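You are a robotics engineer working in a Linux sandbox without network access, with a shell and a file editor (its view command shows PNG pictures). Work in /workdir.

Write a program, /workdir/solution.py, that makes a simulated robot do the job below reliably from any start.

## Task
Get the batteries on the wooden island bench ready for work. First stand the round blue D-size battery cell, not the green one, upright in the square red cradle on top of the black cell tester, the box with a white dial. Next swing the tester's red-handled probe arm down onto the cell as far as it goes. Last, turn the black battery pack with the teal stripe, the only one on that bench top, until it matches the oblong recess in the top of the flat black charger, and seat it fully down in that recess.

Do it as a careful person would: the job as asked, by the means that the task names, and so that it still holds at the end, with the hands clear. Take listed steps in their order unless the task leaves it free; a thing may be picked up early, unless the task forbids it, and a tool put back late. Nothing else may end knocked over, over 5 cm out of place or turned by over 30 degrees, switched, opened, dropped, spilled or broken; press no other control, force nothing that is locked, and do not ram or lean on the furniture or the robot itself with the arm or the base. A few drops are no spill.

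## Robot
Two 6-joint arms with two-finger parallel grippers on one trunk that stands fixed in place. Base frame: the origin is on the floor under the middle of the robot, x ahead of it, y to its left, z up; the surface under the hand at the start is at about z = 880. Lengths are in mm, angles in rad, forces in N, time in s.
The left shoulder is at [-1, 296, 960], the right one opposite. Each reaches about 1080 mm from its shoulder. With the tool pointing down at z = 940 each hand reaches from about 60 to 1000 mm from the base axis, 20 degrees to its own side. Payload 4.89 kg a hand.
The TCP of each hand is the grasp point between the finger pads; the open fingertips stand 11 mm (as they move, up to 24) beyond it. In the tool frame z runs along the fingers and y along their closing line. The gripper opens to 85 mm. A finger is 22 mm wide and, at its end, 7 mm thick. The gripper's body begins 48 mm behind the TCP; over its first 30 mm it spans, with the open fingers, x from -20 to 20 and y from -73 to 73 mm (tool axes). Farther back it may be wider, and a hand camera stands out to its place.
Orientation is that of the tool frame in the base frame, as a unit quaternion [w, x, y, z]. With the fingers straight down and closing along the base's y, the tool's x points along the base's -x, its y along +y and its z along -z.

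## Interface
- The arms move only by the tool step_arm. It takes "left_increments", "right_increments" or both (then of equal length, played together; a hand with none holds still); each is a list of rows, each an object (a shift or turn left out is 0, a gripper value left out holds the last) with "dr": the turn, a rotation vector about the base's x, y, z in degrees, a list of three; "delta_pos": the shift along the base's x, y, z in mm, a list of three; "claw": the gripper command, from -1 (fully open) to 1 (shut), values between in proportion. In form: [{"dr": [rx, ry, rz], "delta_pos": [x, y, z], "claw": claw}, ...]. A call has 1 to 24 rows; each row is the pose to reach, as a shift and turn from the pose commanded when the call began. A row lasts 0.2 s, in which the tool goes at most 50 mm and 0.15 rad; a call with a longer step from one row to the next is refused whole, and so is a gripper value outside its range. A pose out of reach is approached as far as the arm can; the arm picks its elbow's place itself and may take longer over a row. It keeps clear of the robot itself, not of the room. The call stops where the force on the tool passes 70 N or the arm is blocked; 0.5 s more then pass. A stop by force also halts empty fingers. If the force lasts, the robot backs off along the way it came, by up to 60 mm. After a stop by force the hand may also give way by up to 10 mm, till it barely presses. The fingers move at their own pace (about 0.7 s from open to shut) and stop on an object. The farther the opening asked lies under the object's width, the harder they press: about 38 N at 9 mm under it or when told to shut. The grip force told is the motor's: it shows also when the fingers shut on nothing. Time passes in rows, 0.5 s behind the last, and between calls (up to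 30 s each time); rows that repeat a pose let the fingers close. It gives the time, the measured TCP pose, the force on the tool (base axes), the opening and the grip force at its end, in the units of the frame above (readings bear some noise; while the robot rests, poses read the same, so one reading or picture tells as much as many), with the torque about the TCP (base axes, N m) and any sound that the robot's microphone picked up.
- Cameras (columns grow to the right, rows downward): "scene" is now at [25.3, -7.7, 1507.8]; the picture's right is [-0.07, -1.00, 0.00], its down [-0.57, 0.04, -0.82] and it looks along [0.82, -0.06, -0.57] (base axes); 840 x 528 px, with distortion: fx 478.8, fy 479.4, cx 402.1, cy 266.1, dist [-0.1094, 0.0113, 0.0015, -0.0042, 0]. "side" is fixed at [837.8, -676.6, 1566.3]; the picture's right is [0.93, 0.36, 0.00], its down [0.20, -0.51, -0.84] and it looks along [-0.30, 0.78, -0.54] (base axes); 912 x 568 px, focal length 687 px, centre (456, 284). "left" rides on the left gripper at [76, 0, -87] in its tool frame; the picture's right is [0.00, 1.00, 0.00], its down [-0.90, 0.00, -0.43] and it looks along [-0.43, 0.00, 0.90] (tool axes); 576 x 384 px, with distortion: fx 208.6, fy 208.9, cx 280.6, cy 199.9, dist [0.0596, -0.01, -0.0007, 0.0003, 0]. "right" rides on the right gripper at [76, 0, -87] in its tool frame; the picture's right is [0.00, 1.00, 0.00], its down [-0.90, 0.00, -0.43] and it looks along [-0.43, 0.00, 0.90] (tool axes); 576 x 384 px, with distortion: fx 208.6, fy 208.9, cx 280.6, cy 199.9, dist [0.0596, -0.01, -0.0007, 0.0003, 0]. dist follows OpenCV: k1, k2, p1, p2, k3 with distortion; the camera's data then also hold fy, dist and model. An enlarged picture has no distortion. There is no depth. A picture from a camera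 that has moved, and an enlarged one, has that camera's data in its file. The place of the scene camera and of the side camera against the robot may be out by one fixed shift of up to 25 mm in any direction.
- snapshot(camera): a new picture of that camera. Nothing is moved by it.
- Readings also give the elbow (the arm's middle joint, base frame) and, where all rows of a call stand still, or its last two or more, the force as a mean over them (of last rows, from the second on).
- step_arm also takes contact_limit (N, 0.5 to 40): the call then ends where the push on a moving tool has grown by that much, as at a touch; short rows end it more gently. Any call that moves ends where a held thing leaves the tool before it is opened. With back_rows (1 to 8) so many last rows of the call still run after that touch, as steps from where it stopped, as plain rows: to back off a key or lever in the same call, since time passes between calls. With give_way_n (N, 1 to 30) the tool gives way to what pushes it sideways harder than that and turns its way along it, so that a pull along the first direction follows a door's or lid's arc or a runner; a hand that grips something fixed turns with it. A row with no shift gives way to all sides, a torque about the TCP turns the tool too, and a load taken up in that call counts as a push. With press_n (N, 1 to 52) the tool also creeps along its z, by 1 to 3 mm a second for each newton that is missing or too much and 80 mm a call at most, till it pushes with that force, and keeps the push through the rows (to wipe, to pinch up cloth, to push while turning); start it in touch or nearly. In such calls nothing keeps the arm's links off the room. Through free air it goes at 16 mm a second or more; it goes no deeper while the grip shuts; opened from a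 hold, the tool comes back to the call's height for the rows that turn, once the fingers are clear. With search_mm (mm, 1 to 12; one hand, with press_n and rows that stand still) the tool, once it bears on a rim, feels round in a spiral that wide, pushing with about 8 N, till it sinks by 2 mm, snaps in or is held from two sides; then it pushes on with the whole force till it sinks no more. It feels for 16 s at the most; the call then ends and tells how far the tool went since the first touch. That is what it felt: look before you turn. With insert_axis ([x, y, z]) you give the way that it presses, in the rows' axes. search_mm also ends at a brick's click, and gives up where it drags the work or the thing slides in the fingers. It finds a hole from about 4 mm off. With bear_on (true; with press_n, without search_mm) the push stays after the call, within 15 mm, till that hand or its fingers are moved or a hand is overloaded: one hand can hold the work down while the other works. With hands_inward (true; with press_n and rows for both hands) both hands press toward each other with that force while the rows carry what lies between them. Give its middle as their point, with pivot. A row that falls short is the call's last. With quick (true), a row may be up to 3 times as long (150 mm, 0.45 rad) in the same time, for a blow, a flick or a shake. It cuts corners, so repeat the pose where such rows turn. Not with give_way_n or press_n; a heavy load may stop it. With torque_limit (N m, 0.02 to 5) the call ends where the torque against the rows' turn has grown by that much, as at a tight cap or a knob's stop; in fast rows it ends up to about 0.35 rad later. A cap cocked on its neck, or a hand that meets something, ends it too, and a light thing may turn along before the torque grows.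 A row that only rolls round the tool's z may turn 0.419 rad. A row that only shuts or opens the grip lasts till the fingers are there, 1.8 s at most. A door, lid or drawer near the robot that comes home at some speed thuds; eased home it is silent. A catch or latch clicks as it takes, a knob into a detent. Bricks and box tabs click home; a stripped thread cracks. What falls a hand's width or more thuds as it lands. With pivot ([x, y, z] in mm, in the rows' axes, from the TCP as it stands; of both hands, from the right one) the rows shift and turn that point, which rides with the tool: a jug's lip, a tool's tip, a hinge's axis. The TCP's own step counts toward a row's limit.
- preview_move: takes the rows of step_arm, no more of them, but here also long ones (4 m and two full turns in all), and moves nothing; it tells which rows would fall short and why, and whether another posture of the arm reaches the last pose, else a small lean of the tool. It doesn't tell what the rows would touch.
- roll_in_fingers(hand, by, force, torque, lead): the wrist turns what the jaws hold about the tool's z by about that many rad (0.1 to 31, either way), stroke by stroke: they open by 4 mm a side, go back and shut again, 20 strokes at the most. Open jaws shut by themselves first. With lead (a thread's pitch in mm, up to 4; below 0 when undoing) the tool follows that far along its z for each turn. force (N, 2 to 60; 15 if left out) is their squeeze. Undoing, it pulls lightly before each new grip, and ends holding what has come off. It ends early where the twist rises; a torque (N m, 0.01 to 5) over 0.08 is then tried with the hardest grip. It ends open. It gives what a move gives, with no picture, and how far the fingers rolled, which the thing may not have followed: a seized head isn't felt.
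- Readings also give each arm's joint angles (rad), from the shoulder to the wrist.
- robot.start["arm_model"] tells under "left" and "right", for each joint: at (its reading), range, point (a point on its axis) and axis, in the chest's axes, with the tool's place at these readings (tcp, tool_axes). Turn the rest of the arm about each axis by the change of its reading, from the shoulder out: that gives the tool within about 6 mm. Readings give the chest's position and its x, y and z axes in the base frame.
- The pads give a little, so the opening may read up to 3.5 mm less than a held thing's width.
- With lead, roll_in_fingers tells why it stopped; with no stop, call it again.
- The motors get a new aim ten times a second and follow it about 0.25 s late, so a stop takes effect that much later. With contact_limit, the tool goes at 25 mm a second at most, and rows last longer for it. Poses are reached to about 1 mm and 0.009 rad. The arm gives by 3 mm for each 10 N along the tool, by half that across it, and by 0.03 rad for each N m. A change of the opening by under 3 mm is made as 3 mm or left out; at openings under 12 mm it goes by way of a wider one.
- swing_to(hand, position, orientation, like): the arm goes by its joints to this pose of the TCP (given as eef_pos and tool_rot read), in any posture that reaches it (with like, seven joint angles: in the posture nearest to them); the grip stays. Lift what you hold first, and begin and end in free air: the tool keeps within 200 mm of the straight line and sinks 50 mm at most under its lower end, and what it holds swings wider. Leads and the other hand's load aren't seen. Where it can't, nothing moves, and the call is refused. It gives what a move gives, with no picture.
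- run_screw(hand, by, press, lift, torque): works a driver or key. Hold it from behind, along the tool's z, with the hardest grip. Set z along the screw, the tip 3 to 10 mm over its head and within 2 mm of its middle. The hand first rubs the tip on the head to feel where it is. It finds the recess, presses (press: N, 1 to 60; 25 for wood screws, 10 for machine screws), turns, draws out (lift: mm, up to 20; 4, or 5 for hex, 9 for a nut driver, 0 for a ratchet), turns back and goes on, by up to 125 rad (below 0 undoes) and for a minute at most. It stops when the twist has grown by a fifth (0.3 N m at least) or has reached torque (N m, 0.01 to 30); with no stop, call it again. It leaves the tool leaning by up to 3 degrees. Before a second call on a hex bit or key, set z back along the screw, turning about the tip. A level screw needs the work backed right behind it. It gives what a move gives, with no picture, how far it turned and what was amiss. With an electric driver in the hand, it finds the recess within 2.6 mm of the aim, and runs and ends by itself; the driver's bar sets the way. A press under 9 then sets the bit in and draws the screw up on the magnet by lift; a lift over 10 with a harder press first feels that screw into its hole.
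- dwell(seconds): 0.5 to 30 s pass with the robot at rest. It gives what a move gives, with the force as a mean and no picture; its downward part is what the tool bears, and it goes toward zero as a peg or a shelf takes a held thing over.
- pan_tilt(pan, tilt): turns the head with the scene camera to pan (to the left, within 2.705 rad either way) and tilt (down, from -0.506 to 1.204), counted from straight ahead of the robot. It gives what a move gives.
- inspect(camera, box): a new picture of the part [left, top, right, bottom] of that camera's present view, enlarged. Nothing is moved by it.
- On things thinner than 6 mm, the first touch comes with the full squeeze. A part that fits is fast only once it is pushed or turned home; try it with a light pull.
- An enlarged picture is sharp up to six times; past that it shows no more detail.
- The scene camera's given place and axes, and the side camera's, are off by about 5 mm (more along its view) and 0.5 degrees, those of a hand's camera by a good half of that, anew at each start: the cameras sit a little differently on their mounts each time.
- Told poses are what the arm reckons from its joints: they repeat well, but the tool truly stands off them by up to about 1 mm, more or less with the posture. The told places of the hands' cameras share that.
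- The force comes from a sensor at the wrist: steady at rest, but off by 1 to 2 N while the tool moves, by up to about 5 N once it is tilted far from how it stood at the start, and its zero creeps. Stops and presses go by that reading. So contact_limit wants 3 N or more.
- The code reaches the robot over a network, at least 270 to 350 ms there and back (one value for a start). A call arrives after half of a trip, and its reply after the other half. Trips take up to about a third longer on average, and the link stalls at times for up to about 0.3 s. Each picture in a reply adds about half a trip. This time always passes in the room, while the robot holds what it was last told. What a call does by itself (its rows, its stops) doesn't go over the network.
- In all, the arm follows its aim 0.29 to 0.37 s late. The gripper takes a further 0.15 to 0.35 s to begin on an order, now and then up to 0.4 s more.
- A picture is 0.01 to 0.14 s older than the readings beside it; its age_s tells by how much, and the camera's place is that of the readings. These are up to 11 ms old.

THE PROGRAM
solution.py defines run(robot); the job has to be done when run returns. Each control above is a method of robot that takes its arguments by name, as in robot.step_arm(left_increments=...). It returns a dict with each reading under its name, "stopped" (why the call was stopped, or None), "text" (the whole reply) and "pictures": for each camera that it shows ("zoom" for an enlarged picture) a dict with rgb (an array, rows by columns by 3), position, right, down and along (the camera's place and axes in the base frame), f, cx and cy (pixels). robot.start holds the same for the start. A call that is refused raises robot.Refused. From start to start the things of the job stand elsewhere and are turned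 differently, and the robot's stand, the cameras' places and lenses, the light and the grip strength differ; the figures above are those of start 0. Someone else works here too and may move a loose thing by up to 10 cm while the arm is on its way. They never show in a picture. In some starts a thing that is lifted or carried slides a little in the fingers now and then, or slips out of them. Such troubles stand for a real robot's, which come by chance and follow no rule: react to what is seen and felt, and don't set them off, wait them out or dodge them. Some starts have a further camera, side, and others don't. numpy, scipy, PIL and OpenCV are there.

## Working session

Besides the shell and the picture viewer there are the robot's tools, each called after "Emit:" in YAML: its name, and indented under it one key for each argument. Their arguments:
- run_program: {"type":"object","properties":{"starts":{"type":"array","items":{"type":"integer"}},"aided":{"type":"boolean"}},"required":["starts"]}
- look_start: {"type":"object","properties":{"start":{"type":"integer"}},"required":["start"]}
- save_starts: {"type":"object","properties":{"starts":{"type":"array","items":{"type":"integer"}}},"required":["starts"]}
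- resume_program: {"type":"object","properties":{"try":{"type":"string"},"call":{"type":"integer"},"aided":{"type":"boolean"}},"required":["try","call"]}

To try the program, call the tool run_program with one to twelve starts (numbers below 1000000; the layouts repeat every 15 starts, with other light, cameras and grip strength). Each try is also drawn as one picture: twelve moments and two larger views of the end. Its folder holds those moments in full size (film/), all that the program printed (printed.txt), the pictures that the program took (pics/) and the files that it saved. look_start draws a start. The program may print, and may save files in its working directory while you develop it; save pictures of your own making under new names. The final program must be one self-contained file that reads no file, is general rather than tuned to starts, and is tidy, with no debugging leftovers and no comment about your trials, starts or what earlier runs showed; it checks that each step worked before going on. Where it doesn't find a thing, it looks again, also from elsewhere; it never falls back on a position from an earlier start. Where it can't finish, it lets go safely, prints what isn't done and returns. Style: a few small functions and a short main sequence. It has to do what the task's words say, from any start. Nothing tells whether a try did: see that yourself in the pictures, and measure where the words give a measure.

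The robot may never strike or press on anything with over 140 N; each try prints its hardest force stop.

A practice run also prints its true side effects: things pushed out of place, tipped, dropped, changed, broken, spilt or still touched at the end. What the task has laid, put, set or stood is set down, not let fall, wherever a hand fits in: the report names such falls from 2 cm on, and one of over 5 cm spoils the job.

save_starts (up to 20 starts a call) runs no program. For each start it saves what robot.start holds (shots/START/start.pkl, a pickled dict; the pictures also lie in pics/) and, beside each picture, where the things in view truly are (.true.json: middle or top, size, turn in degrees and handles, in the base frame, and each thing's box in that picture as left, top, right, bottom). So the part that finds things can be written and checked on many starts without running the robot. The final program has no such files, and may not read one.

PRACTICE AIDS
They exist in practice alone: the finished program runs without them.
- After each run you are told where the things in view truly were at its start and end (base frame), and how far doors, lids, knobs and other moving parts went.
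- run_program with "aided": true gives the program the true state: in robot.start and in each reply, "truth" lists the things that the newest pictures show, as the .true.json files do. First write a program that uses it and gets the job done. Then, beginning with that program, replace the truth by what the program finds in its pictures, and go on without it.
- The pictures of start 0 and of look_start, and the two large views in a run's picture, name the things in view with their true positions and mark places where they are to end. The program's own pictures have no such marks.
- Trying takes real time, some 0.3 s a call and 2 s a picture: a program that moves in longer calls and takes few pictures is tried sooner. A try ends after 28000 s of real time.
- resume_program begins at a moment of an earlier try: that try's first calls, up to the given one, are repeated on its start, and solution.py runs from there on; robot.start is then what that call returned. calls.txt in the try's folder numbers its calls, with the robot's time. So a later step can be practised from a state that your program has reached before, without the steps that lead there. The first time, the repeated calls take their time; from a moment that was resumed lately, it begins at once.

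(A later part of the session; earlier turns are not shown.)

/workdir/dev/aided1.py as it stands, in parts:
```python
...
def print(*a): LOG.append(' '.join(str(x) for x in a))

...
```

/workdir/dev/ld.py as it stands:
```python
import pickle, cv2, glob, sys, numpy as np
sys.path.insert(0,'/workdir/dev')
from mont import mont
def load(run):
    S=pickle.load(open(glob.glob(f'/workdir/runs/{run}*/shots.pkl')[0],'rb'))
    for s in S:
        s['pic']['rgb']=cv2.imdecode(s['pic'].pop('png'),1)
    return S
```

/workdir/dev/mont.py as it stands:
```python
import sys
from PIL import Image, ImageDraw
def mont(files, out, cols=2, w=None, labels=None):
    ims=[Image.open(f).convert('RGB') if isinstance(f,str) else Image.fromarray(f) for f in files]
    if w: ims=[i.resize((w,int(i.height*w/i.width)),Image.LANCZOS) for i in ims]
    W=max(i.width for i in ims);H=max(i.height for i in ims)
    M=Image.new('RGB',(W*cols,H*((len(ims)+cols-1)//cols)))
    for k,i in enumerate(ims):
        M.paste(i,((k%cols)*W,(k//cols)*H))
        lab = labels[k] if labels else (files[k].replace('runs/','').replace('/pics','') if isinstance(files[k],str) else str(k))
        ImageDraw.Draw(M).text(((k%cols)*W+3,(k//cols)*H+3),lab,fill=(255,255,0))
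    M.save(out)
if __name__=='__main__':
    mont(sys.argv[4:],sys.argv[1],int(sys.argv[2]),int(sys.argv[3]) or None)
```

Emit:
run_program:
  starts: [20,21,22,23,24,25,26,27,28,29,30,31]
  aided: true

```text
start 20: the program ran to its end; ended at 49 s after 27 calls; force stops 0; side effects: cell tester probe was not taken as far as it goes; picture: runs/005_start20/film.png
truly, at the start (base frame, mm): blue d cell middle [735.0, -146.0, 910.0], turned -156.0 degrees; cell tester cradle top [824.0, -25.0, 955.0], turned -45.0 degrees; cell tester probe middle [853.0, 4.0, 1100.0], turned to 0.0 degrees (shut 0.0, open 90.0); battery pack middle [487.0, -81.0, 906.0], turned 78.0 degrees; charger dock top [677.0, 111.0, 920.0], turned -45.0 degrees
truly, at the end (base frame, mm): blue d cell middle [825.0, -25.0, 985.0], turned -151.0 degrees; cell tester cradle top [824.0, -25.0, 955.0], turned -45.0 degrees; cell tester probe middle [853.0, 4.0, 1100.0], turned to 0.0 degrees (shut 0.0, open 90.0); battery pack middle [677.0, 111.0, 946.0], turned 135.0 degrees; charger dock top [677.0, 111.0, 920.0], turned -45.0 degrees; pack charger middle [682.0, 117.0, 906.0], turned -45.0 degrees; cell test button middle [764.0, -35.0, 962.0], slid to -0.0 (shut 0.0, open 5.0); pack charger cord middle [835.0, 180.0, 919.0]; cell tester middle [812.0, -37.0, 952.0], turned -45.0 degrees; pack charger plug middle [902.0, 209.0, 1010.0], turned -45.0 degrees; green d cell middle [711.0, -209.0, 910.0], turned -45.0 degrees; batteries drawer middle [586.0, -210.0, 741.0], slid to 0.0 (shut 0.0, open 336.0); soldering station middle [993.0, -166.0, 927.0], turned -45.0 degrees
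truly, parts that move: cell tester probe turns from 0 (shut) to 90 (open) degrees: 0 at the start, 0 to 0 on the way, 0 at the end; cell test button slides from 0 (shut) to 5 (open) mm: -0 at the start, -0 to -0 on the way, -0 at the end; soldering station switch turns from 0 (shut) to 50 (open) degrees: -0 at the start, -0 to -0 on the way, -0 at the end; batteries drawer slides from 0 (shut) to 336 (open) mm: 0 at the start, 0 to 0 on the way, 0 at the end

start 21: the program ran to its end; ended at 52 s after 29 calls; force stops 0; side effects: cell tester probe was not taken as far as it goes; picture: runs/005_start21/film.png
truly, at the start (base frame, mm): blue d cell middle [733.0, -339.0, 910.0], turned -38.0 degrees; cell tester cradle top [824.0, -25.0, 955.0], turned -45.0 degrees; cell tester probe middle [853.0, 4.0, 1100.0], turned to 0.0 degrees (shut 0.0, open 90.0); battery pack middle [489.0, -95.0, 906.0], turned -40.0 degrees; charger dock top [677.0, 111.0, 920.0], turned -45.0 degrees
truly, at the end (base frame, mm): blue d cell middle [825.0, -25.0, 985.0], turned -30.0 degrees; cell tester cradle top [824.0, -25.0, 955.0], turned -45.0 degrees; cell tester probe middle [853.0, 4.0, 1100.0], turned to 0.0 degrees (shut 0.0, open 90.0); battery pack middle [677.0, 111.0, 946.0], turned -45.0 degrees; charger dock top [677.0, 111.0, 920.0], turned -45.0 degrees; pack charger middle [682.0, 117.0, 906.0], turned -45.0 degrees; cell test button middle [764.0, -35.0, 962.0], slid to -0.0 (shut 0.0, open 5.0); pack charger cord middle [835.0, 180.0, 919.0]; cell tester middle [812.0, -37.0, 952.0], turned -45.0 degrees; pack charger plug middle [902.0, 209.0, 1010.0], turned -45.0 degrees; green d cell middle [711.0, -208.0, 910.0], turned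 -45.0 degrees; batteries drawer middle [586.0, -209.0, 741.0], slid to 0.0 (shut 0.0, open 336.0); soldering station middle [994.0, -166.0, 927.0], turned -45.0 degrees
truly, parts that move: cell tester probe turns from 0 (shut) to 90 (open) degrees: 0 at the start, 0 to 0 on the way, 0 at the end; cell test button slides from 0 (shut) to 5 (open) mm: -0 at the start, -0 to -0 on the way, -0 at the end; soldering station switch turns from 0 (shut) to 50 (open) degrees: -0 at the start, -0 to -0 on the way, -0 at the end; batteries drawer slides from 0 (shut) to 336 (open) mm: 0 at the start, 0 to 0 on the way, 0 at the end; wire drawer slides from 0 (shut) to 336 (open) mm: 0 at the start, 0 to 0 on the way, 0 at the end

start 22: the program ran to its end; ended at 49 s after 27 calls; force stops 0; side effects: cell tester probe was not taken as far as it goes; picture: runs/005_start22/film.png
truly, at the start (base frame, mm): blue d cell middle [595.0, -153.0, 910.0], turned -69.0 degrees; cell tester cradle top [788.0, -60.0, 955.0], turned -45.0 degrees; cell tester probe middle [817.0, -31.0, 1100.0], turned to 0.0 degrees (shut 0.0, open 90.0); battery pack middle [506.0, -63.0, 906.0], turned 88.0 degrees; charger dock top [641.0, 76.0, 920.0], turned -45.0 degrees; green d cell middle [675.0, -244.0, 910.0], turned -45.0 degrees; cell test button middle [728.0, -71.0, 962.0], slid to -0.0 (shut 0.0, open 5.0)
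truly, at the end (base frame, mm): blue d cell middle [788.0, -60.0, 985.0], turned -65.0 degrees; cell tester cradle top [788.0, -60.0, 955.0], turned -45.0 degrees; cell tester probe middle [817.0, -31.0, 1100.0], turned to 0.0 degrees (shut 0.0, open 90.0); battery pack middle [641.0, 77.0, 946.0], turned 135.0 degrees; charger dock top [641.0, 76.0, 920.0], turned -45.0 degrees; pack charger middle [647.0, 81.0, 906.0], turned -45.0 degrees; cell test button middle [728.0, -71.0, 962.0], slid to -0.0 (shut 0.0, open 5.0); pack charger cord middle [799.0, 145.0, 919.0]; cell tester middle [776.0, -72.0, 952.0], turned -45.0 degrees; pack charger plug middle [867.0, 174.0, 1010.0], turned -45.0 degrees; green d cell middle [675.0, -244.0, 910.0], turned -45.0 degrees; soldering station middle [958.0, -201.0, 927.0], turned -45.0 degrees
truly, parts that move: cell tester probe turns from 0 (shut) to 90 (open) degrees: 0 at the start, 0 to 0 on the way, 0 at the end; cell test button slides from 0 (shut) to 5 (open) mm: -0 at the start, -0 to -0 on the way, -0 at the end; soldering station switch turns from 0 (shut) to 50 (open) degrees: -0 at the start, -0 to -0 on the way, -0 at the end

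start 23: the program ran to its end; ended at 52 s after 27 calls; force stops 0; side effects: cell tester probe was not taken as far as it goes; picture: runs/005_start23/film.png
truly, at the start (base frame, mm): blue d cell middle [827.0, -285.0, 910.0], turned -172.0 degrees; cell tester cradle top [788.0, -60.0, 955.0], turned -45.0 degrees; cell tester probe middle [817.0, -31.0, 1100.0], turned to 0.0 degrees (shut 0.0, open 90.0); battery pack middle [633.0, -156.0, 906.0], turned 95.0 degrees; charger dock top [641.0, 76.0, 920.0], turned -45.0 degrees
truly, at the end (base frame, mm): blue d cell middle [788.0, -60.0, 985.0], turned -173.0 degrees; cell tester cradle top [788.0, -60.0, 955.0], turned -45.0 degrees; cell tester probe middle [817.0, -31.0, 1100.0], turned to 0.0 degrees (shut 0.0, open 90.0); battery pack middle [642.0, 76.0, 946.0], turned 135.0 degrees; charger dock top [641.0, 76.0, 920.0], turned -45.0 degrees; pack charger middle [647.0, 81.0, 906.0], turned -45.0 degrees; cell test button middle [728.0, -71.0, 962.0], slid to -0.0 (shut 0.0, open 5.0); pack charger cord middle [799.0, 145.0, 919.0]; cell tester middle [776.0, -72.0, 952.0], turned -45.0 degrees; pack charger plug middle [867.0, 174.0, 1010.0], turned -45.0 degrees; green d cell middle [675.0, -244.0, 910.0], turned -45.0 degrees; soldering station middle [958.0, -201.0, 927.0], turned -45.0 degrees
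truly, parts that move: cell tester probe turns from 0 (shut) to 90 (open) degrees: 0 at the start, 0 to 0 on the way, 0 at the end; cell test button slides from 0 (shut) to 5 (open) mm: -0 at the start, -0 to -0 on the way, -0 at the end; soldering station switch turns from 0 (shut) to 50 (open) degrees: -0 at the start, -0 to -0 on the way, -0 at the end

start 24: the program ran to its end; ended at 80 s after 42 calls; force stops 0; side effects: cell tester probe was not taken as far as it goes; picture: runs/005_start24/film.png
truly, at the start (base frame, mm): blue d cell middle [629.0, 5.0, 910.0], turned 91.0 degrees; cell tester cradle top [859.0, 11.0, 955.0], turned -45.0 degrees; cell tester probe middle [888.0, 40.0, 1100.0], turned to 0.0 degrees (shut 0.0, open 90.0); battery pack middle [576.0, -88.0, 906.0], turned 119.0 degrees; charger dock top [712.0, 146.0, 920.0], turned -45.0 degrees
truly, at the end (base frame, mm): blue d cell middle [860.0, 11.0, 985.0], turned 94.0 degrees; cell tester cradle top [859.0, 11.0, 955.0], turned -45.0 degrees; cell tester probe middle [888.0, 40.0, 1100.0], turned to 0.0 degrees (shut 0.0, open 90.0); battery pack middle [712.0, 146.0, 946.0], turned 135.0 degrees; charger dock top [712.0, 146.0, 920.0], turned -45.0 degrees; pack charger middle [718.0, 152.0, 906.0], turned -45.0 degrees; cell test button middle [799.0, 0.0, 962.0], slid to -0.0 (shut 0.0, open 5.0); pack charger cord middle [870.0, 215.0, 919.0]; cell tester middle [847.0, -1.0, 952.0], turned -45.0 degrees; pack charger plug middle [937.0, 244.0, 1010.0], turned -45.0 degrees; green d cell middle [746.0, -173.0, 910.0], turned -45.0 degrees; batteries drawer middle [621.0, -174.0, 741.0], slid to 0.0 (shut 0.0, open 336.0); soldering station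 middle [1029.0, -131.0, 927.0], turned -45.0 degrees
truly, parts that move: cell tester probe turns from 0 (shut) to 90 (open) degrees: 0 at the start, 0 to 0 on the way, 0 at the end; cell test button slides from 0 (shut) to 5 (open) mm: -0 at the start, -0 to -0 on the way, -0 at the end; batteries drawer slides from 0 (shut) to 336 (open) mm: 0 at the start, 0 to 0 on the way, 0 at the end; soldering station switch turns from 0 (shut) to 50 (open) degrees: -0 at the start, -0 to -0 on the way, -0 at the end

start 25: the program ran to its end; ended at 63 s after 34 calls; force stops 0; side effects: cell tester probe was not taken as far as it goes; picture: runs/005_start25/film.png
truly, at the start (base frame, mm): blue d cell middle [688.0, -257.0, 910.0], turned -46.0 degrees; cell tester cradle top [824.0, -25.0, 955.0], turned -45.0 degrees; cell tester probe middle [853.0, 4.0, 1100.0], turned to 0.0 degrees (shut 0.0, open 90.0); battery pack middle [600.0, -86.0, 906.0], turned -23.0 degrees; charger dock top [677.0, 111.0, 920.0], turned -45.0 degrees
truly, at the end (base frame, mm): blue d cell middle [664.0, -224.0, 910.0], turned -75.0 degrees; cell tester cradle top [824.0, -25.0, 955.0], turned -45.0 degrees; cell tester probe middle [853.0, 4.0, 1100.0], turned to 0.0 degrees (shut 0.0, open 90.0); battery pack middle [676.0, 111.0, 946.0], turned -45.0 degrees; charger dock top [677.0, 111.0, 920.0], turned -45.0 degrees; pack charger middle [682.0, 117.0, 906.0], turned -45.0 degrees; cell test button middle [764.0, -35.0, 962.0], slid to -0.0 (shut 0.0, open 5.0); pack charger cord middle [835.0, 180.0, 919.0]; cell tester middle [812.0, -37.0, 952.0], turned -45.0 degrees; pack charger plug middle [902.0, 209.0, 1010.0], turned -45.0 degrees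; green d cell middle [711.0, -208.0, 910.0], turned -45.0 degrees; batteries drawer middle [586.0, -209.0, 741.0], slid to 0.0 (shut 0.0, open 336.0); soldering station middle [994.0, -166.0, 927.0], turned -45.0 degrees
truly, parts that move: cell tester probe turns from 0 (shut) to 90 (open) degrees: 0 at the start, 0 to 0 on the way, 0 at the end; cell test button slides from 0 (shut) to 5 (open) mm: -0 at the start, -0 to -0 on the way, -0 at the end; batteries drawer slides from 0 (shut) to 336 (open) mm: 0 at the start, 0 to 0 on the way, 0 at the end; soldering station switch turns from 0 (shut) to 50 (open) degrees: -0 at the start, -0 to -0 on the way, -0 at the end

start 26: the program ran to its end; ended at 48 s after 27 calls; force stops 0; side effects: cell tester probe was not taken as far as it goes; picture: runs/005_start26/film.png
truly, at the start (base frame, mm): blue d cell middle [690.0, -283.0, 910.0], turned -36.0 degrees; cell tester cradle top [824.0, -25.0, 955.0], turned -45.0 degrees; cell tester probe middle [853.0, 4.0, 1100.0], turned to 0.0 degrees (shut 0.0, open 90.0); battery pack middle [566.0, -2.0, 906.0], turned 90.0 degrees; charger dock top [677.0, 111.0, 920.0], turned -45.0 degrees
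truly, at the end (base frame, mm): blue d cell middle [823.0, -25.0, 985.0], turned -31.0 degrees; cell tester cradle top [824.0, -25.0, 955.0], turned -45.0 degrees; cell tester probe middle [853.0, 4.0, 1100.0], turned to 0.0 degrees (shut 0.0, open 90.0); battery pack middle [677.0, 112.0, 946.0], turned 135.0 degrees; charger dock top [677.0, 111.0, 920.0], turned -45.0 degrees; pack charger middle [682.0, 117.0, 906.0], turned -45.0 degrees; cell test button middle [764.0, -35.0, 962.0], slid to -0.0 (shut 0.0, open 5.0); pack charger cord middle [835.0, 180.0, 919.0]; cell tester middle [812.0, -37.0, 952.0], turned -45.0 degrees; pack charger plug middle [902.0, 209.0, 1010.0], turned -45.0 degrees; green d cell middle [711.0, -208.0, 910.0], turned -45.0 degrees; batteries drawer middle [586.0, -209.0, 741.0], slid to 0.0 (shut 0.0, open 336.0); soldering station middle [994.0, -166.0, 927.0], turned -45.0 degrees
truly, parts that move: cell tester probe turns from 0 (shut) to 90 (open) degrees: 0 at the start, 0 to 0 on the way, 0 at the end; cell test button slides from 0 (shut) to 5 (open) mm: -0 at the start, -0 to -0 on the way, -0 at the end; soldering station switch turns from 0 (shut) to 50 (open) degrees: -0 at the start, -0 to -0 on the way, -0 at the end; batteries drawer slides from 0 (shut) to 336 (open) mm: 0 at the start, 0 to 0 on the way, 0 at the end

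start 27: the program ran to its end; ended at 47 s after 27 calls; force stops 0; side effects: cell tester probe was not taken as far as it goes; picture: runs/005_start27/film.png
truly, at the start (base frame, mm): blue d cell middle [769.0, -191.0, 910.0], turned 130.0 degrees; cell tester cradle top [824.0, -25.0, 955.0], turned -45.0 degrees; cell tester probe middle [853.0, 4.0, 1100.0], turned to 0.0 degrees (shut 0.0, open 90.0); battery pack middle [578.0, -34.0, 906.0], turned 143.0 degrees; charger dock top [677.0, 111.0, 920.0], turned -45.0 degrees
truly, at the end (base frame, mm): blue d cell middle [824.0, -25.0, 985.0], turned 145.0 degrees; cell tester cradle top [824.0, -25.0, 955.0], turned -45.0 degrees; cell tester probe middle [853.0, 4.0, 1100.0], turned to 0.0 degrees (shut 0.0, open 90.0); battery pack middle [678.0, 111.0, 946.0], turned 135.0 degrees; charger dock top [677.0, 111.0, 920.0], turned -45.0 degrees; pack charger middle [682.0, 117.0, 906.0], turned -45.0 degrees; cell test button middle [764.0, -35.0, 962.0], slid to -0.0 (shut 0.0, open 5.0); pack charger cord middle [835.0, 180.0, 919.0]; cell tester middle [812.0, -37.0, 952.0], turned -45.0 degrees; pack charger plug middle [902.0, 209.0, 1010.0], turned -45.0 degrees; green d cell middle [711.0, -208.0, 910.0], turned -45.0 degrees; batteries drawer middle [586.0, -209.0, 741.0], slid to 0.0 (shut 0.0, open 336.0); soldering station middle [994.0, -166.0, 927.0], turned -45.0 degrees
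truly, parts that move: cell tester probe turns from 0 (shut) to 90 (open) degrees: 0 at the start, 0 to 0 on the way, 0 at the end; cell test button slides from 0 (shut) to 5 (open) mm: -0 at the start, -0 to -0 on the way, -0 at the end; soldering station switch turns from 0 (shut) to 50 (open) degrees: -0 at the start, -0 to -0 on the way, -0 at the end; batteries drawer slides from 0 (shut) to 336 (open) mm: 0 at the start, 0 to 0 on the way, 0 at the end

start 28: the program ran to its end; ended at 77 s after 40 calls; force stops 0; side effects: cell tester probe was not taken as far as it goes; picture: runs/005_start28/film.png
truly, at the start (base frame, mm): blue d cell middle [783.0, -216.0, 910.0], turned -57.0 degrees; cell tester cradle top [824.0, -25.0, 955.0], turned -45.0 degrees; cell tester probe middle [853.0, 4.0, 1100.0], turned to 0.0 degrees (shut 0.0, open 90.0); battery pack middle [513.0, -120.0, 906.0], turned 98.0 degrees; charger dock top [677.0, 111.0, 920.0], turned -45.0 degrees
truly, at the end (base frame, mm): blue d cell middle [824.0, -26.0, 985.0], turned -52.0 degrees; cell tester cradle top [824.0, -25.0, 955.0], turned -45.0 degrees; cell tester probe middle [853.0, 4.0, 1100.0], turned to 0.0 degrees (shut 0.0, open 90.0); battery pack middle [677.0, 111.0, 946.0], turned 135.0 degrees; charger dock top [677.0, 111.0, 920.0], turned -45.0 degrees; pack charger middle [682.0, 117.0, 906.0], turned -45.0 degrees; cell test button middle [764.0, -35.0, 962.0], slid to -0.0 (shut 0.0, open 5.0); pack charger cord middle [835.0, 180.0, 919.0]; cell tester middle [812.0, -37.0, 952.0], turned -45.0 degrees; pack charger plug middle [902.0, 209.0, 1010.0], turned -45.0 degrees; green d cell middle [711.0, -208.0, 910.0], turned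 -45.0 degrees; batteries drawer middle [586.0, -209.0, 741.0], slid to 0.0 (shut 0.0, open 336.0); soldering station middle [994.0, -166.0, 927.0], turned -45.0 degrees
truly, parts that move: cell tester probe turns from 0 (shut) to 90 (open) degrees: 0 at the start, 0 to 0 on the way, 0 at the end; cell test button slides from 0 (shut) to 5 (open) mm: -0 at the start, -0 to -0 on the way, -0 at the end; soldering station switch turns from 0 (shut) to 50 (open) degrees: -0 at the start, -0 to -0 on the way, -0 at the end; batteries drawer slides from 0 (shut) to 336 (open) mm: 0 at the start, 0 to 0 on the way, 0 at the end

start 29: the program ran to its end; ended at 47 s after 27 calls; force stops 0; side effects: cell tester probe was not taken as far as it goes; picture: runs/005_start29/film.png
truly, at the start (base frame, mm): blue d cell middle [798.0, -186.0, 910.0], turned 9.0 degrees; cell tester cradle top [824.0, -25.0, 955.0], turned -45.0 degrees; cell tester probe middle [853.0, 4.0, 1100.0], turned to 0.0 degrees (shut 0.0, open 90.0); battery pack middle [603.0, -70.0, 906.0], turned 101.0 degrees; charger dock top [677.0, 111.0, 920.0], turned -45.0 degrees
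truly, at the end (base frame, mm): blue d cell middle [824.0, -25.0, 985.0], turned 14.0 degrees; cell tester cradle top [824.0, -25.0, 955.0], turned -45.0 degrees; cell tester probe middle [853.0, 4.0, 1100.0], turned to 0.0 degrees (shut 0.0, open 90.0); battery pack middle [678.0, 112.0, 946.0], turned 135.0 degrees; charger dock top [677.0, 111.0, 920.0], turned -45.0 degrees; pack charger middle [682.0, 117.0, 906.0], turned -45.0 degrees; cell test button middle [764.0, -35.0, 962.0], slid to -0.0 (shut 0.0, open 5.0); pack charger cord middle [835.0, 180.0, 919.0]; cell tester middle [812.0, -37.0, 952.0], turned -45.0 degrees; pack charger plug middle [902.0, 209.0, 1010.0], turned -45.0 degrees; green d cell middle [711.0, -208.0, 910.0], turned -45.0 degrees; batteries drawer middle [586.0, -209.0, 741.0], slid to 0.0 (shut 0.0, open 336.0); soldering station middle [994.0, -166.0, 927.0], turned -45.0 degrees
truly, parts that move: cell tester probe turns from 0 (shut) to 90 (open) degrees: 0 at the start, 0 to 0 on the way, 0 at the end; cell test button slides from 0 (shut) to 5 (open) mm: -0 at the start, -0 to -0 on the way, -0 at the end; soldering station switch turns from 0 (shut) to 50 (open) degrees: -0 at the start, -0 to -0 on the way, -0 at the end; batteries drawer slides from 0 (shut) to 336 (open) mm: 0 at the start, 0 to 0 on the way, 0 at the end

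start 30: the program ran to its end; ended at 52 s after 27 calls; force stops 0; side effects: cell tester probe was not taken as far as it goes; picture: runs/005_start30/film.png
truly, at the start (base frame, mm): blue d cell middle [610.0, -211.0, 910.0], turned -36.0 degrees; cell tester cradle top [824.0, -25.0, 955.0], turned -45.0 degrees; cell tester probe middle [853.0, 4.0, 1100.0], turned to 0.0 degrees (shut 0.0, open 90.0); battery pack middle [525.0, -98.0, 906.0], turned -172.0 degrees; charger dock top [677.0, 111.0, 920.0], turned -45.0 degrees
truly, at the end (base frame, mm): blue d cell middle [825.0, -25.0, 985.0], turned -31.0 degrees; cell tester cradle top [824.0, -25.0, 955.0], turned -45.0 degrees; cell tester probe middle [853.0, 4.0, 1100.0], turned to 0.0 degrees (shut 0.0, open 90.0); battery pack middle [677.0, 111.0, 946.0], turned 134.0 degrees; charger dock top [677.0, 111.0, 920.0], turned -45.0 degrees; pack charger middle [682.0, 117.0, 906.0], turned -45.0 degrees; cell test button middle [764.0, -35.0, 962.0], slid to -0.0 (shut 0.0, open 5.0); pack charger cord middle [835.0, 180.0, 919.0]; cell tester middle [812.0, -37.0, 952.0], turned -45.0 degrees; pack charger plug middle [902.0, 209.0, 1010.0], turned -45.0 degrees; green d cell middle [711.0, -209.0, 910.0], turned -45.0 degrees; batteries drawer middle [586.0, -210.0, 741.0], slid to 0.0 (shut 0.0, open 336.0); soldering station middle [993.0, -166.0, 927.0], turned -45.0 degrees
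truly, parts that move: cell tester probe turns from 0 (shut) to 90 (open) degrees: 0 at the start, 0 to 0 on the way, 0 at the end; cell test button slides from 0 (shut) to 5 (open) mm: -0 at the start, -0 to -0 on the way, -0 at the end; batteries drawer slides from 0 (shut) to 336 (open) mm: 0 at the start, 0 to 0 on the way, 0 at the end; soldering station switch turns from 0 (shut) to 50 (open) degrees: -0 at the start, -0 to -0 on the way, -0 at the end

start 31: the program ran to its end; ended at 49 s after 27 calls; force stops 0; side effects: cell tester probe was not taken as far as it goes; picture: runs/005_start31/film.png
truly, at the start (base frame, mm): blue d cell middle [637.0, -228.0, 910.0], turned 40.0 degrees; cell tester cradle top [824.0, -25.0, 955.0], turned -45.0 degrees; cell tester probe middle [853.0, 4.0, 1100.0], turned to 0.0 degrees (shut 0.0, open 90.0); battery pack middle [554.0, 1.0, 906.0], turned 131.0 degrees; charger dock top [677.0, 111.0, 920.0], turned -45.0 degrees
truly, at the end (base frame, mm): blue d cell middle [824.0, -25.0, 985.0], turned 45.0 degrees; cell tester cradle top [824.0, -25.0, 955.0], turned -45.0 degrees; cell tester probe middle [853.0, 4.0, 1100.0], turned to 0.0 degrees (shut 0.0, open 90.0); battery pack middle [678.0, 111.0, 946.0], turned 135.0 degrees; charger dock top [677.0, 111.0, 920.0], turned -45.0 degrees; pack charger middle [682.0, 117.0, 906.0], turned -45.0 degrees; cell test button middle [764.0, -35.0, 962.0], slid to -0.0 (shut 0.0, open 5.0); pack charger cord middle [835.0, 180.0, 919.0]; cell tester middle [812.0, -37.0, 952.0], turned -45.0 degrees; pack charger plug middle [902.0, 209.0, 1010.0], turned -45.0 degrees; green d cell middle [711.0, -209.0, 910.0], turned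 -45.0 degrees; batteries drawer middle [586.0, -210.0, 741.0], slid to 0.0 (shut 0.0, open 336.0); soldering station middle [993.0, -166.0, 927.0], turned -45.0 degrees
truly, parts that move: cell tester probe turns from 0 (shut) to 90 (open) degrees: 0 at the start, 0 to 0 on the way, 0 at the end; cell test button slides from 0 (shut) to 5 (open) mm: -0 at the start, -0 to -0 on the way, -0 at the end; batteries drawer slides from 0 (shut) to 336 (open) mm: 0 at the start, 0 to 0 on the way, 0 at the end; soldering station switch turns from 0 (shut) to 50 (open) degrees: -0 at the start, -0 to -0 on the way, -0 at the end
```

```bash
cd /workdir; grep -H MOVED runs/005*/log.txt | cut -c6-150; for s in 24 25 28; do echo == $s; grep -E "REL|LYING" runs/005_start$s/log.txt | sed -e 's/REL //; s/ (right hand): the held thing left the tool.*//' | cut -c1-170; done; echo; grep -H "REL in" runs/005*/log.txt | cut -c10-70 | grep -v -E "\-1[0-2]\.\]"
```

```text
005_start21/log.txt:MOVED blue d cell [ 733. -339.  910.] [696.0, -325.0, 910.0] -36.0 10.9
005_start21/log.txt:MOVED blue d cell [ 696. -325.  910.] [675.0, -317.0, 910.0] -36.0 12.1
005_start24/log.txt:MOVED blue d cell [629.   5. 910.] [669.0, -39.0, 910.0] 90.0 10.4
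== 24
open [  2.  -2. -12.] yaw 91.0 tilt 0 [671.0, -41.0, 910.0] gap 56.4 0.1 t 13.6 []
held0 [ -0.   0. -11.] yaw 90.0 tilt 0 [669.0, -39.0, 910.0] gap 32.3 39.1 t 15.9 []
lift [  0.   0. -11.] yaw 90.0 tilt 0 [669.0, -39.0, 1021.0] gap 32.3 38.4 t 18.1 []
carry [ -0.   0. -11.] yaw 95.0 tilt 0 [858.0, 11.0, 1021.0] gap 32.3 39.1 t 21.0 []
seen [ -0.   0. -11.] yaw 95.0 tilt 0 [858.0, 11.0, 1021.0] gap 32.3 39.1 t 21.0 []
low [  1.  -0. -11.] yaw 95.0 tilt 0 [860.0, 11.0, 1005.0] gap 32.3 39.1 t 22.7 []
in [ -0.   0. -12.] yaw 95.0 tilt 1 [860.0, 11.0, 985.0] gap 32.3 39.0 t 24.8 []
open [-0.  0. -9.] yaw 119.0 tilt 0 [576.0, -88.0, 906.0] gap 85.1 0.1 t 35.3 []
held0 [ -0.   0. -10.] yaw 119.0 tilt 0 [576.0, -88.0, 906.0] gap 70.0 38.5 t 37.6 []
lift [  0.  -0. -86.] yaw 119.0 tilt 0 [576.0, -88.0, 906.0] gap 59.7 0.0 t 39.3 ['stopped in row 4
carry [-135. -234.  -86.] yaw 119.0 tilt 0 [576.0, -88.0, 906.0] gap 0.0 30.1 t 43.1 []
open [ 0. -0. -9.] yaw 119.0 tilt 0 [576.0, -88.0, 906.0] gap 85.1 0.0 t 50.5 []
held0 [  0.  -0. -10.] yaw 119.0 tilt 0 [576.0, -88.0, 906.0] gap 70.0 38.5 t 52.6 []
lift [  0.   2. -85.] yaw 119.0 tilt 0 [576.0, -85.0, 906.0] gap 33.7 1.8 t 54.2 ['stopped in row 4
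carry [-136. -231.  -86.] yaw 119.0 tilt 0 [576.0, -85.0, 906.0] gap 0.0 30.1 t 57.9 []
open [ -0.  -0. -10.] yaw 119.0 tilt 0 [576.0, -85.0, 906.0] gap 84.8 0.2 t 65.3 []
held0 [ -0.  -0. -10.] yaw 119.0 tilt 0 [576.0, -85.0, 906.0] gap 70.0 39.2 t 67.7 []
lift [ -1.  -1. -16.] yaw 119.0 tilt 1 [575.0, -86.0, 974.0] gap 70.0 38.9 t 69.4 []
carry [ -1.  -1. -16.] yaw 135.0 tilt 1 [711.0, 146.0, 975.0] gap 70.0 38.1 t 73.1 []
seen [ -1.  -1. -16.] yaw 135.0 tilt 1 [711.0, 146.0, 975.0] gap 70.0 38.1 t 73.1 []
low [ -0.  -1. -16.] yaw 135.0 tilt 2 [713.0, 145.0, 966.0] gap 70.0 38.8 t 74.7 []
in [ -0.  -1. -16.] yaw 135.0 tilt 0 [712.0, 146.0, 946.0] gap 70.0 38.5 t 77.1 []
== 25
open [ -0.   0. -12.] yaw -46.0 tilt 0 [688.0, -257.0, 910.0] gap 56.0 0.1 t 11.9 []
held0 [  0.   0. -12.] yaw -46.0 tilt 0 [689.0, -257.0, 910.0] gap 32.0 32.0 t 13.6 []
lift [   1.    0. -108.] yaw -45.0 tilt 0 [689.0, -257.0, 910.0] gap 0.0 24.1 t 15.5 ['stopped in row 6
open [-85. -40. -12.] yaw -52.0 tilt 0 [604.0, -296.0, 910.0] gap 56.4 0.1 t 22.9 []
held0 [-85. -40. -12.] yaw -52.0 tilt 0 [604.0, -296.0, 910.0] gap 0.0 19.6 t 25.0 []
lift [ -85.  -39. -122.] yaw -52.0 tilt 0 [604.0, -296.0, 910.0] gap 0.0 19.6 t 27.1 []
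open [  1.  -0. -12.] yaw -52.0 tilt 0 [604.0, -296.0, 910.0] gap 56.8 0.0 t 34.5 []
held0 [ -0.   0. -12.] yaw -52.0 tilt 0 [603.0, -296.0, 910.0] gap 32.8 31.7 t 36.8 []
lift [  0.   1. -12.] yaw -52.0 tilt 0 [604.0, -295.0, 1020.0] gap 32.8 32.0 t 38.9 []
carry [ -23.  -30. -122.] yaw -75.0 tilt 0 [664.0, -224.0, 910.0] gap 0.0 18.7 t 41.1 ['heard: thud', 'stopped in row 7
open [ -1.  -0. -10.] yaw -23.0 tilt 0 [600.0, -86.0, 906.0] gap 84.8 0.2 t 48.3 []
held0 [ -1.  -0. -10.] yaw -23.0 tilt 0 [600.0, -86.0, 906.0] gap 69.9 31.4 t 50.6 []
lift [  0.   0. -10.] yaw -23.0 tilt 0 [600.0, -86.0, 981.0] gap 69.9 31.7 t 52.3 []
carry [  0.  -0. -10.] yaw -45.0 tilt 0 [677.0, 111.0, 981.0] gap 69.9 31.0 t 55.4 []
seen [  0.  -0. -10.] yaw -45.0 tilt 0 [677.0, 111.0, 981.0] gap 69.9 31.0 t 55.4 []
low [ -0.  -0. -10.] yaw -45.0 tilt 0 [677.0, 111.0, 967.0] gap 69.9 31.5 t 57.1 []
in [ -0.  -0. -10.] yaw -45.0 tilt 0 [676.0, 111.0, 946.0] gap 69.9 32.1 t 59.1 []
== 28
open [ 82. -21. -12.] yaw -54.0 tilt 0 [865.0, -237.0, 910.0] gap 56.4 0.1 t 12.5 []
held0 [ 82. -21. -12.] yaw -54.0 tilt 0 [865.0, -237.0, 910.0] gap 0.0 30.1 t 14.5 []
lift [  82.  -21. -122.] yaw -54.0 tilt 0 [865.0, -237.0, 910.0] gap 0.0 30.0 t 16.7 []
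open [ -0.  -0. -12.] yaw -54.0 tilt 0 [865.0, -237.0, 910.0] gap 56.4 0.1 t 24.9 []
held0 [ -0.  -1. -12.] yaw -54.0 tilt 0 [865.0, -238.0, 910.0] gap 32.8 41.0 t 26.7 []
lift [ -1.  -1. -12.] yaw -54.0 tilt 1 [865.0, -238.0, 1020.0] gap 32.8 40.9 t 28.9 []
carry [  0.  -0. -12.] yaw -53.0 tilt 0 [824.0, -26.0, 1020.0] gap 32.8 40.9 t 32.0 []
seen [  0.  -0. -12.] yaw -53.0 tilt 0 [824.0, -26.0, 1020.0] gap 32.8 40.9 t 32.0 []
low [ -0.  -1. -12.] yaw -53.0 tilt 0 [823.0, -25.0, 1005.0] gap 32.8 40.8 t 33.9 []
in [  0.  -1. -12.] yaw -52.0 tilt 0 [824.0, -26.0, 985.0] gap 32.8 40.9 t 36.1 []
open [ -0.  -0. -10.] yaw 98.0 tilt 0 [513.0, -120.0, 906.0] gap 85.3 0.2 t 46.5 []
held0 [ -0.  -0. -10.] yaw 98.0 tilt 0 [513.0, -120.0, 906.0] gap 70.0 40.8 t 48.7 []
lift [  7.   0. -85.] yaw 95.0 tilt 0 [519.0, -119.0, 906.0] gap 59.6 2.0 t 50.8 ['stopped in row 4
carry [-158. -230.  -85.] yaw 95.0 tilt 0 [519.0, -119.0, 906.0] gap 0.0 32.6 t 54.8 []
open [  0.  -0. -10.] yaw 95.0 tilt 0 [519.0, -119.0, 906.0] gap 85.3 0.1 t 62.4 []
held0 [  0.  -0. -10.] yaw 95.0 tilt 0 [519.0, -119.0, 906.0] gap 70.0 40.6 t 64.8 []
lift [ -0.  -0. -10.] yaw 95.0 tilt 0 [519.0, -119.0, 981.0] gap 70.0 40.4 t 66.5 []
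carry [  0.  -1. -10.] yaw 135.0 tilt 1 [677.0, 110.0, 981.0] gap 70.0 40.6 t 70.3 []
seen [  0.  -1. -10.] yaw 135.0 tilt 1 [677.0, 110.0, 981.0] gap 70.0 40.6 t 70.3 []
low [  0.  -1. -10.] yaw 135.0 tilt 0 [678.0, 111.0, 966.0] gap 70.0 40.9 t 72.0 []
in [  0.  -1. -10.] yaw 135.0 tilt 0 [677.0, 111.0, 946.0] gap 70.0 40.6 t 74.3 []

start21/log.txt:REL in [  0.   0. -16.] yaw -30.0 tilt 0 [825
start23/log.txt:REL in [  1.  -1. -13.] yaw -173.0 tilt 0 [78
start24/log.txt:REL in [ -0.  -1. -16.] yaw 135.0 tilt 0 [712
start26/log.txt:REL in [-1.  0. -9.] yaw 135.0 tilt 0 [676.0,
start29/log.txt:REL in [ -0.  -1. -15.] yaw 135.0 tilt 0 [678
start31/log.txt:REL in [  0.  -0. -13.] yaw 45.0 tilt 0 [824.
```

```bash
cd /workdir; cat > dev/vis.py <<'E'
import cv2, numpy as np
def hue_mask(rgb, lo, hi, sat, val=25):
    h, s, v = cv2.split(cv2.cvtColor(cv2.GaussianBlur(rgb, (0, 0), 0.8).astype(np.float32), cv2.COLOR_RGB2HSV))
    return ((h - lo) % 360 < (hi - lo) % 360) & (s > sat) & (v > val)
E
cat > /tmp/c.py <<'E'
import sys; sys.path.insert(0,'dev')
from ld import *; from vis import *
import os
ims=[];labs=[]
tags=sys.argv[2].split(',')
for run in sys.argv[1].split(','):
    S=load(run)
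    for t in tags:
        L=[s for s in S if s['tag']==t]
        if not L: ims.append(np.zeros((384,576,3),np.uint8)); labs.append(''); continue
        im=L[0]['pic']['rgb'].copy(); o=im.copy()
        for m,c in ((hue_mask(im,195,260,.3),(0,255,255)),(hue_mask(im,140,185,.3),(255,0,255)),(hue_mask(im,340,13,.5,50),(255,255,0))):
            cs,_=cv2.findContours(m.astype(np.uint8),cv2.RETR_LIST,cv2.CHAIN_APPROX_NONE); cv2.drawContours(o,cs,-1,c,2)
        ims.append(o); labs.append(run+t)
mont(ims,'/tmp/a.png',len(tags),330,labs)
E
python3 /tmp/c.py 004_start9,004_start2,004_start4,004_start6,004_start8,004_start11 cradle,celltop,cellheld2,probedone,packheld2
```

```text
(no output)
```

View /tmp/a.png

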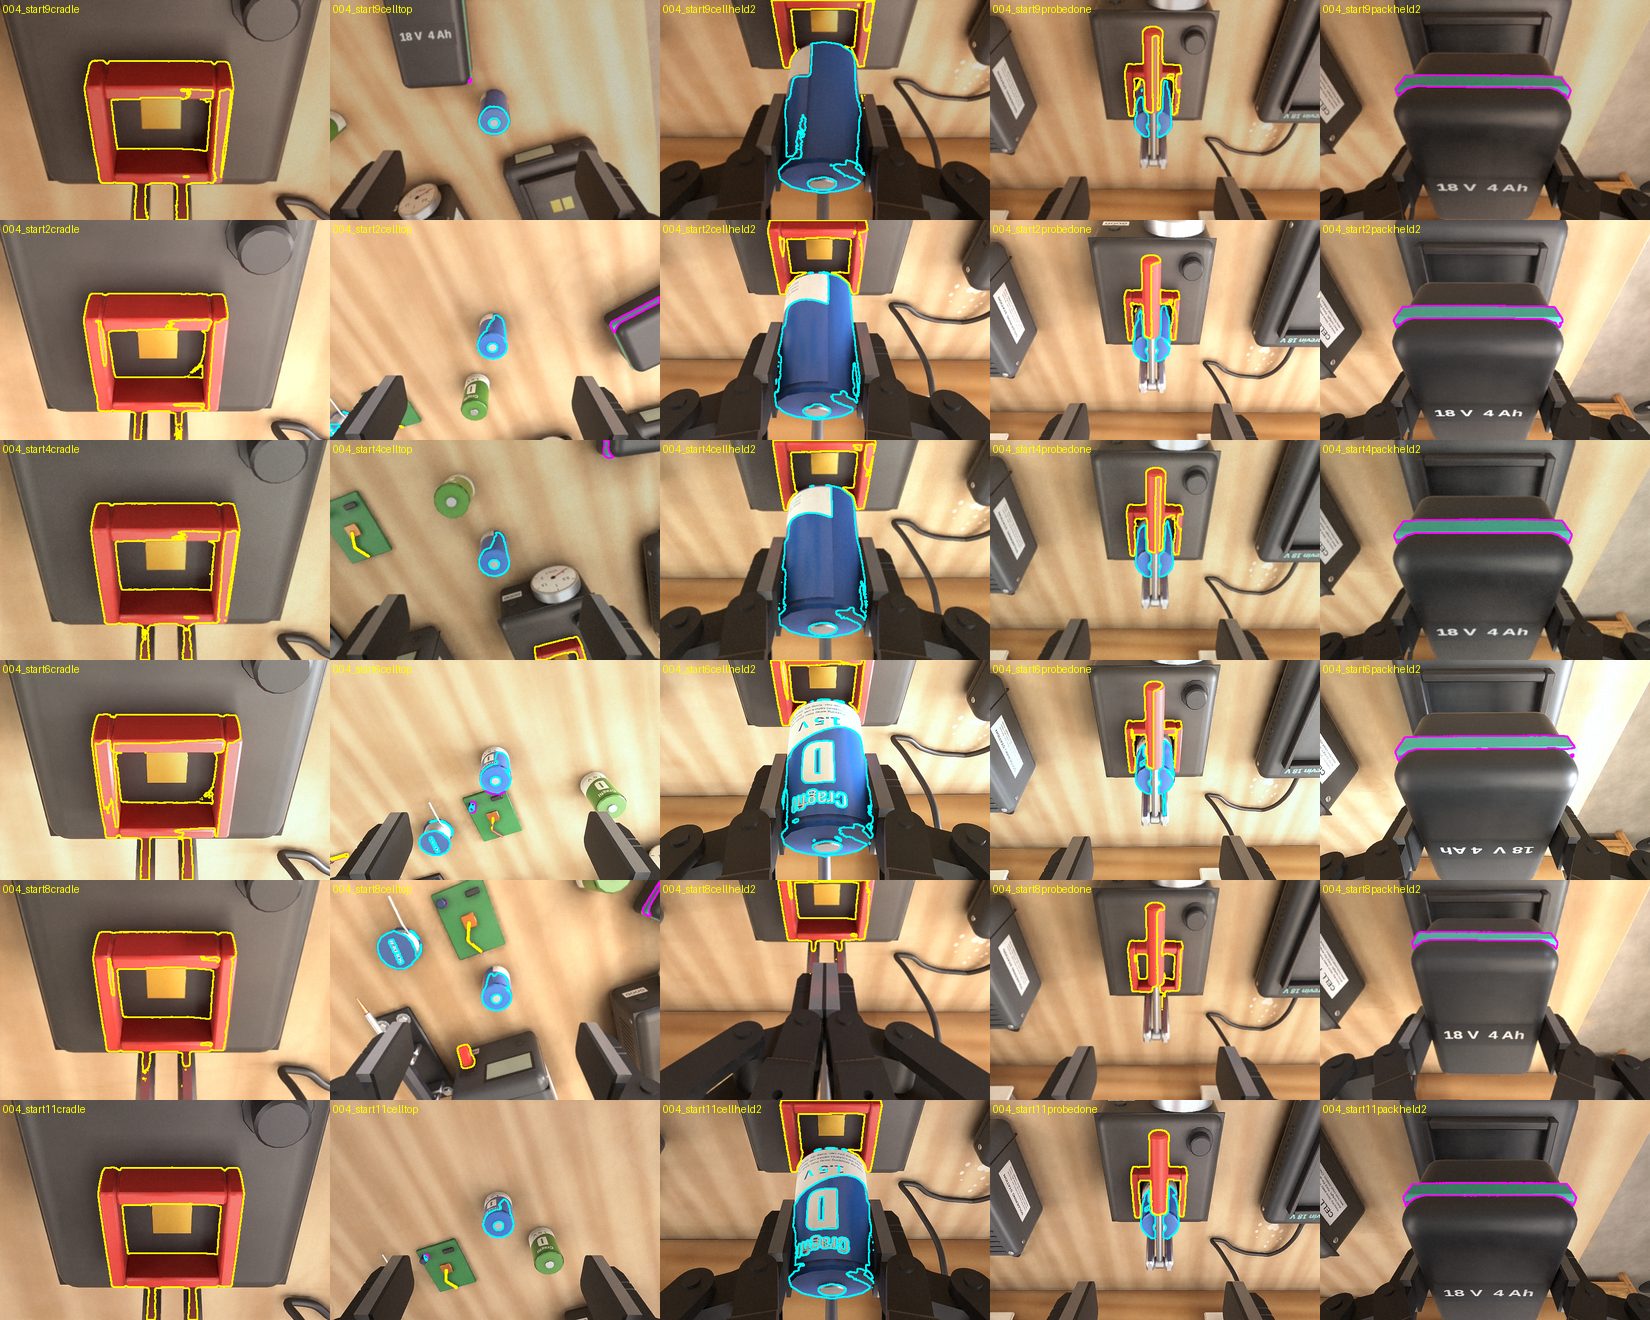

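```bash
cd /workdir; cat > dev/vis.py <<'E'
import cv2, numpy as np
from scipy.ndimage import map_coordinates
from scipy.optimize import least_squares
from scipy.spatial.transform import Rotation

UP = np.array([0.0, 0.0, 1.0])
def turn(v): return Rotation.from_rotvec(v, degrees=True).as_matrix()
def yawed(a): return turn([0, 0, a])

class View:
    def __init__(self, pic, mount=np.zeros(6)):
        self.rgb = pic['rgb']; self.f = pic['f']; self.c = np.array([pic['cx'], pic['cy']])
        self.axes0 = np.array([pic['right'], pic['down'], pic['along']]); self.pos0 = np.array(pic['position'])
        self.mount = mount; self.masks = {}
    def frame(self, mount=None):
        m = self.mount if mount is None else mount
        return turn(m[3:]) @ self.axes0, self.pos0 + m[:3] @ self.axes0
    def project(self, P, mount=None):
        A, p = self.frame(mount); d = (P - p) @ A.T
        return self.c + self.f * d[..., :2] / d[..., 2:]
    def scale(self, P):
        A, p = self.frame(); return self.f / ((P - p) @ A[2])
    def mask(self, colour):
        if colour not in self.masks:
            rgb = cv2.GaussianBlur(self.rgb, (0, 0), 0.7).astype(np.float32)
            h, s, v = cv2.split(cv2.cvtColor(rgb, cv2.COLOR_RGB2HSV))
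            band = lambda lo, hi: (h - lo) % 360 < (hi - lo) % 360
            if colour == 'red': m = band(335, 14) & (s > 0.33) & (v > 60)
            if colour == 'blue': m = band(195, 255) & (s > 0.25) & (v > 30)
            if colour == 'teal': m = band(135, 185) & (s > 0.27) & (v > 45)
            if colour == 'gold': m = band(18, 70) & (s * v > 55) | (v > 235)
            if colour == 'text':
                g = rgb.min(axis=2); k = np.ones((15, 15), np.uint8)
                m = cv2.morphologyEx(g, cv2.MORPH_TOPHAT, k) > 55
            self.masks[colour] = m
        return self.masks[colour]

def box(a, b, z0, z1, cut=0.0):
    q = [(a - cut, b), (a, b - cut)]
    return np.array([(sx * x, sy * y, z) for x, y in q for sx in (1, -1) for sy in (1, -1) for z in (z0, z1)], float)
def rod(r, z0, z1, n=32):
    t = np.arange(n) * 2 * np.pi / n
    return np.array([(r * np.cos(a), r * np.sin(a), z) for a in t for z in (z0, z1)])

def edges(view, colour, shape, R, p, reach):
    """points of the shape's outline, their outward normals in the picture and where the colour ends there"""
    uv = view.project(shape @ R.T + p); k = view.scale(p)
    a = cv2.convexHull(uv.astype(np.float32), returnPoints=False)[:, 0]; b = np.roll(a, -1)
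    length = np.linalg.norm(uv[b] - uv[a], axis=1); ends = np.r_[0, np.cumsum(length)]
    at = np.arange(0.5, 160) / 160 * ends[-1]; i = np.searchsorted(ends, at) - 1
    t = ((at - ends[i]) / length[i])[:, None]
    points = shape[a[i]] * (1 - t) + shape[b[i]] * t
    normal = (uv[b] - uv[a])[i] @ [[0, -1], [1, 0]] / length[i, None]
    steps = np.arange(-np.ceil(reach * k) - 1, np.ceil(reach * k) + 2)
    start = view.project(points @ R.T + p)
    line = start[:, None] + steps[:, None] * normal[:, None]
    soft = cv2.GaussianBlur(view.mask(colour).astype(np.float32), (0, 0), 1.0)
    level = map_coordinates(soft, [line[..., 1], line[..., 0]], order=1, cval=np.nan) - 0.5
    cross = (level[:, :-1] > 0) & (level[:, 1:] <= 0)
    j = np.where(cross, abs(steps[:-1] + 0.5), 1e9).argmin(axis=1); n = np.flatnonzero(cross.any(axis=1)); j = j[n]
    off = steps[j] + level[n, j] / (level[n, j] - level[n, j + 1])
    return points[n], normal[n], start[n] + off[:, None] * normal[n], k
E
cat > /tmp/cal.py <<'E'
import sys; sys.path.insert(0,'dev')
from ld import *; from vis import *
np.set_printoptions(precision=2,suppress=True,linewidth=200)
import pickle
out={}
for run in ['004_start9','004_start2','004_start4','004_start6','004_start8','004_start11']:
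    S=load(run); D=[s for s in S if s['tag']=='dock']
    V=[View(s['pic']) for s in D]; t=D[0]['T']['charger dock']
    x=np.r_[np.zeros(6),t['top'][0],t['top'][1],t['yaw']+90,10,13,920.]
    for reach in (8,4,2,1):
        for v in V: v.mount=x[:6]
        U=box(1,1,0,0)
        E=[edges(v,'gold',U*[x[9],x[10],1],yawed(x[8]),np.r_[x[6:8],x[11]],reach) for v in V]
        s0=np.array([x[9],x[10],1])
        def res(y):
            r=[((v.project((e[0]/s0*[y[9],y[10],1])@yawed(y[8]).T+np.r_[y[6:8],y[11]],y[:6])-e[2])*e[1]).sum(1)/e[3] for v,e in zip(V,E)]
            return np.r_[np.concatenate(r),y[:3]/3*1,y[3:6]/0.3*1,(y[11]-920.2)*float(sys.argv[1])]
        o=least_squares(res,x,loss='soft_l1',f_scale=reach/3); x=o.x
    print(run,'mount',x[:6],'pose',x[6:9]-[*t['top'][:2],45],'dims',x[9:],'rms',np.sqrt(np.mean(o.fun[:-7]**2)).round(2),[len(e[0]) for e in E])
    out[run]=x[:6]
pickle.dump(out,open('/tmp/mounts.pkl','wb'))
E
python3 /tmp/cal.py 0.01;python3 /tmp/cal.py 10
python3 -c "
import sys; sys.path.insert(0,'dev')
from ld import *
A=[s for r in ('004_start9','004_start6','004_start8') for s in load(r) if s['tag'] in ('dock','over')]
mont([s['pic']['rgb'] for s in A],'/tmp/a.png',6,270)"
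```

```text
004_start9 mount [ 1.94  1.06  0.41 -0.3  -0.06  0.07] pose [ 0.34 -0.45 -0.18] dims [ 11.2   14.73 921.83] rms 0.1 [66, 0, 151, 0, 151]
004_start2 mount [ 3.   -3.22 -1.01  0.03 -0.04  0.15] pose [ 1.43 -0.46  0.05] dims [ 11.13  14.61 920.81] rms 0.15 [152, 148, 152, 149, 152]
004_start4 mount [-0.33 -2.05  4.19 -0.04 -0.18 -0.06] pose [-0.59  0.03 -0.07] dims [ 10.92  14.43 919.49] rms 0.19 [149, 148, 152, 145, 152]
004_start6 mount [-1.63 -0.49  5.74  0.04 -0.24 -0.32] pose [-0.68 -1.61 -0.19] dims [ 10.92  14.42 920.01] rms 0.15 [149, 149, 151, 149, 152]
004_start8 mount [ 0.71  3.95 -2.2  -0.45  0.09 -0.04] pose [-0.69  0.33 -0.11] dims [ 11.12  14.62 919.41] rms 0.14 [152, 146, 151, 149, 152]
004_start11 mount [-0.94 -2.17  1.42 -0.16  0.1   0.  ] pose [0.3  1.43 0.  ] dims [ 11.04  14.53 920.81] rms 0.12 [151, 149, 150, 152, 151]
004_start9 mount [ 2.02  0.33  1.93 -0.3  -0.05  0.06] pose [ 0.8  -0.06 -0.2 ] dims [ 11.21  14.73 920.2 ] rms 0.11 [66, 0, 151, 0, 151]
004_start2 mount [ 3.13 -3.4  -0.57  0.02 -0.01  0.08] pose [ 1.59 -0.34 -0.04] dims [ 11.14  14.62 920.2 ] rms 0.14 [152, 148, 151, 148, 152]
004_start4 mount [-0.48 -1.84  3.68 -0.02 -0.22  0.01] pose [-0.77 -0.12  0.01] dims [ 10.92  14.42 920.2 ] rms 0.19 [149, 148, 151, 145, 152]
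004_start6 mount [-1.67 -0.44  5.6   0.04 -0.26 -0.3 ] pose [-0.73 -1.64 -0.16] dims [ 10.92  14.42 920.2 ] rms 0.15 [149, 149, 151, 148, 152]
004_start8 mount [ 0.55  4.15 -2.78 -0.42  0.04  0.04] pose [-0.89  0.17 -0.01] dims [ 11.11  14.61 920.19] rms 0.14 [152, 146, 151, 149, 152]
004_start11 mount [-0.83 -2.35  1.88 -0.18  0.14 -0.06] pose [ 0.46  1.55 -0.06] dims [ 11.05  14.53 920.2 ] rms 0.11 [151, 149, 150, 151, 152]
```

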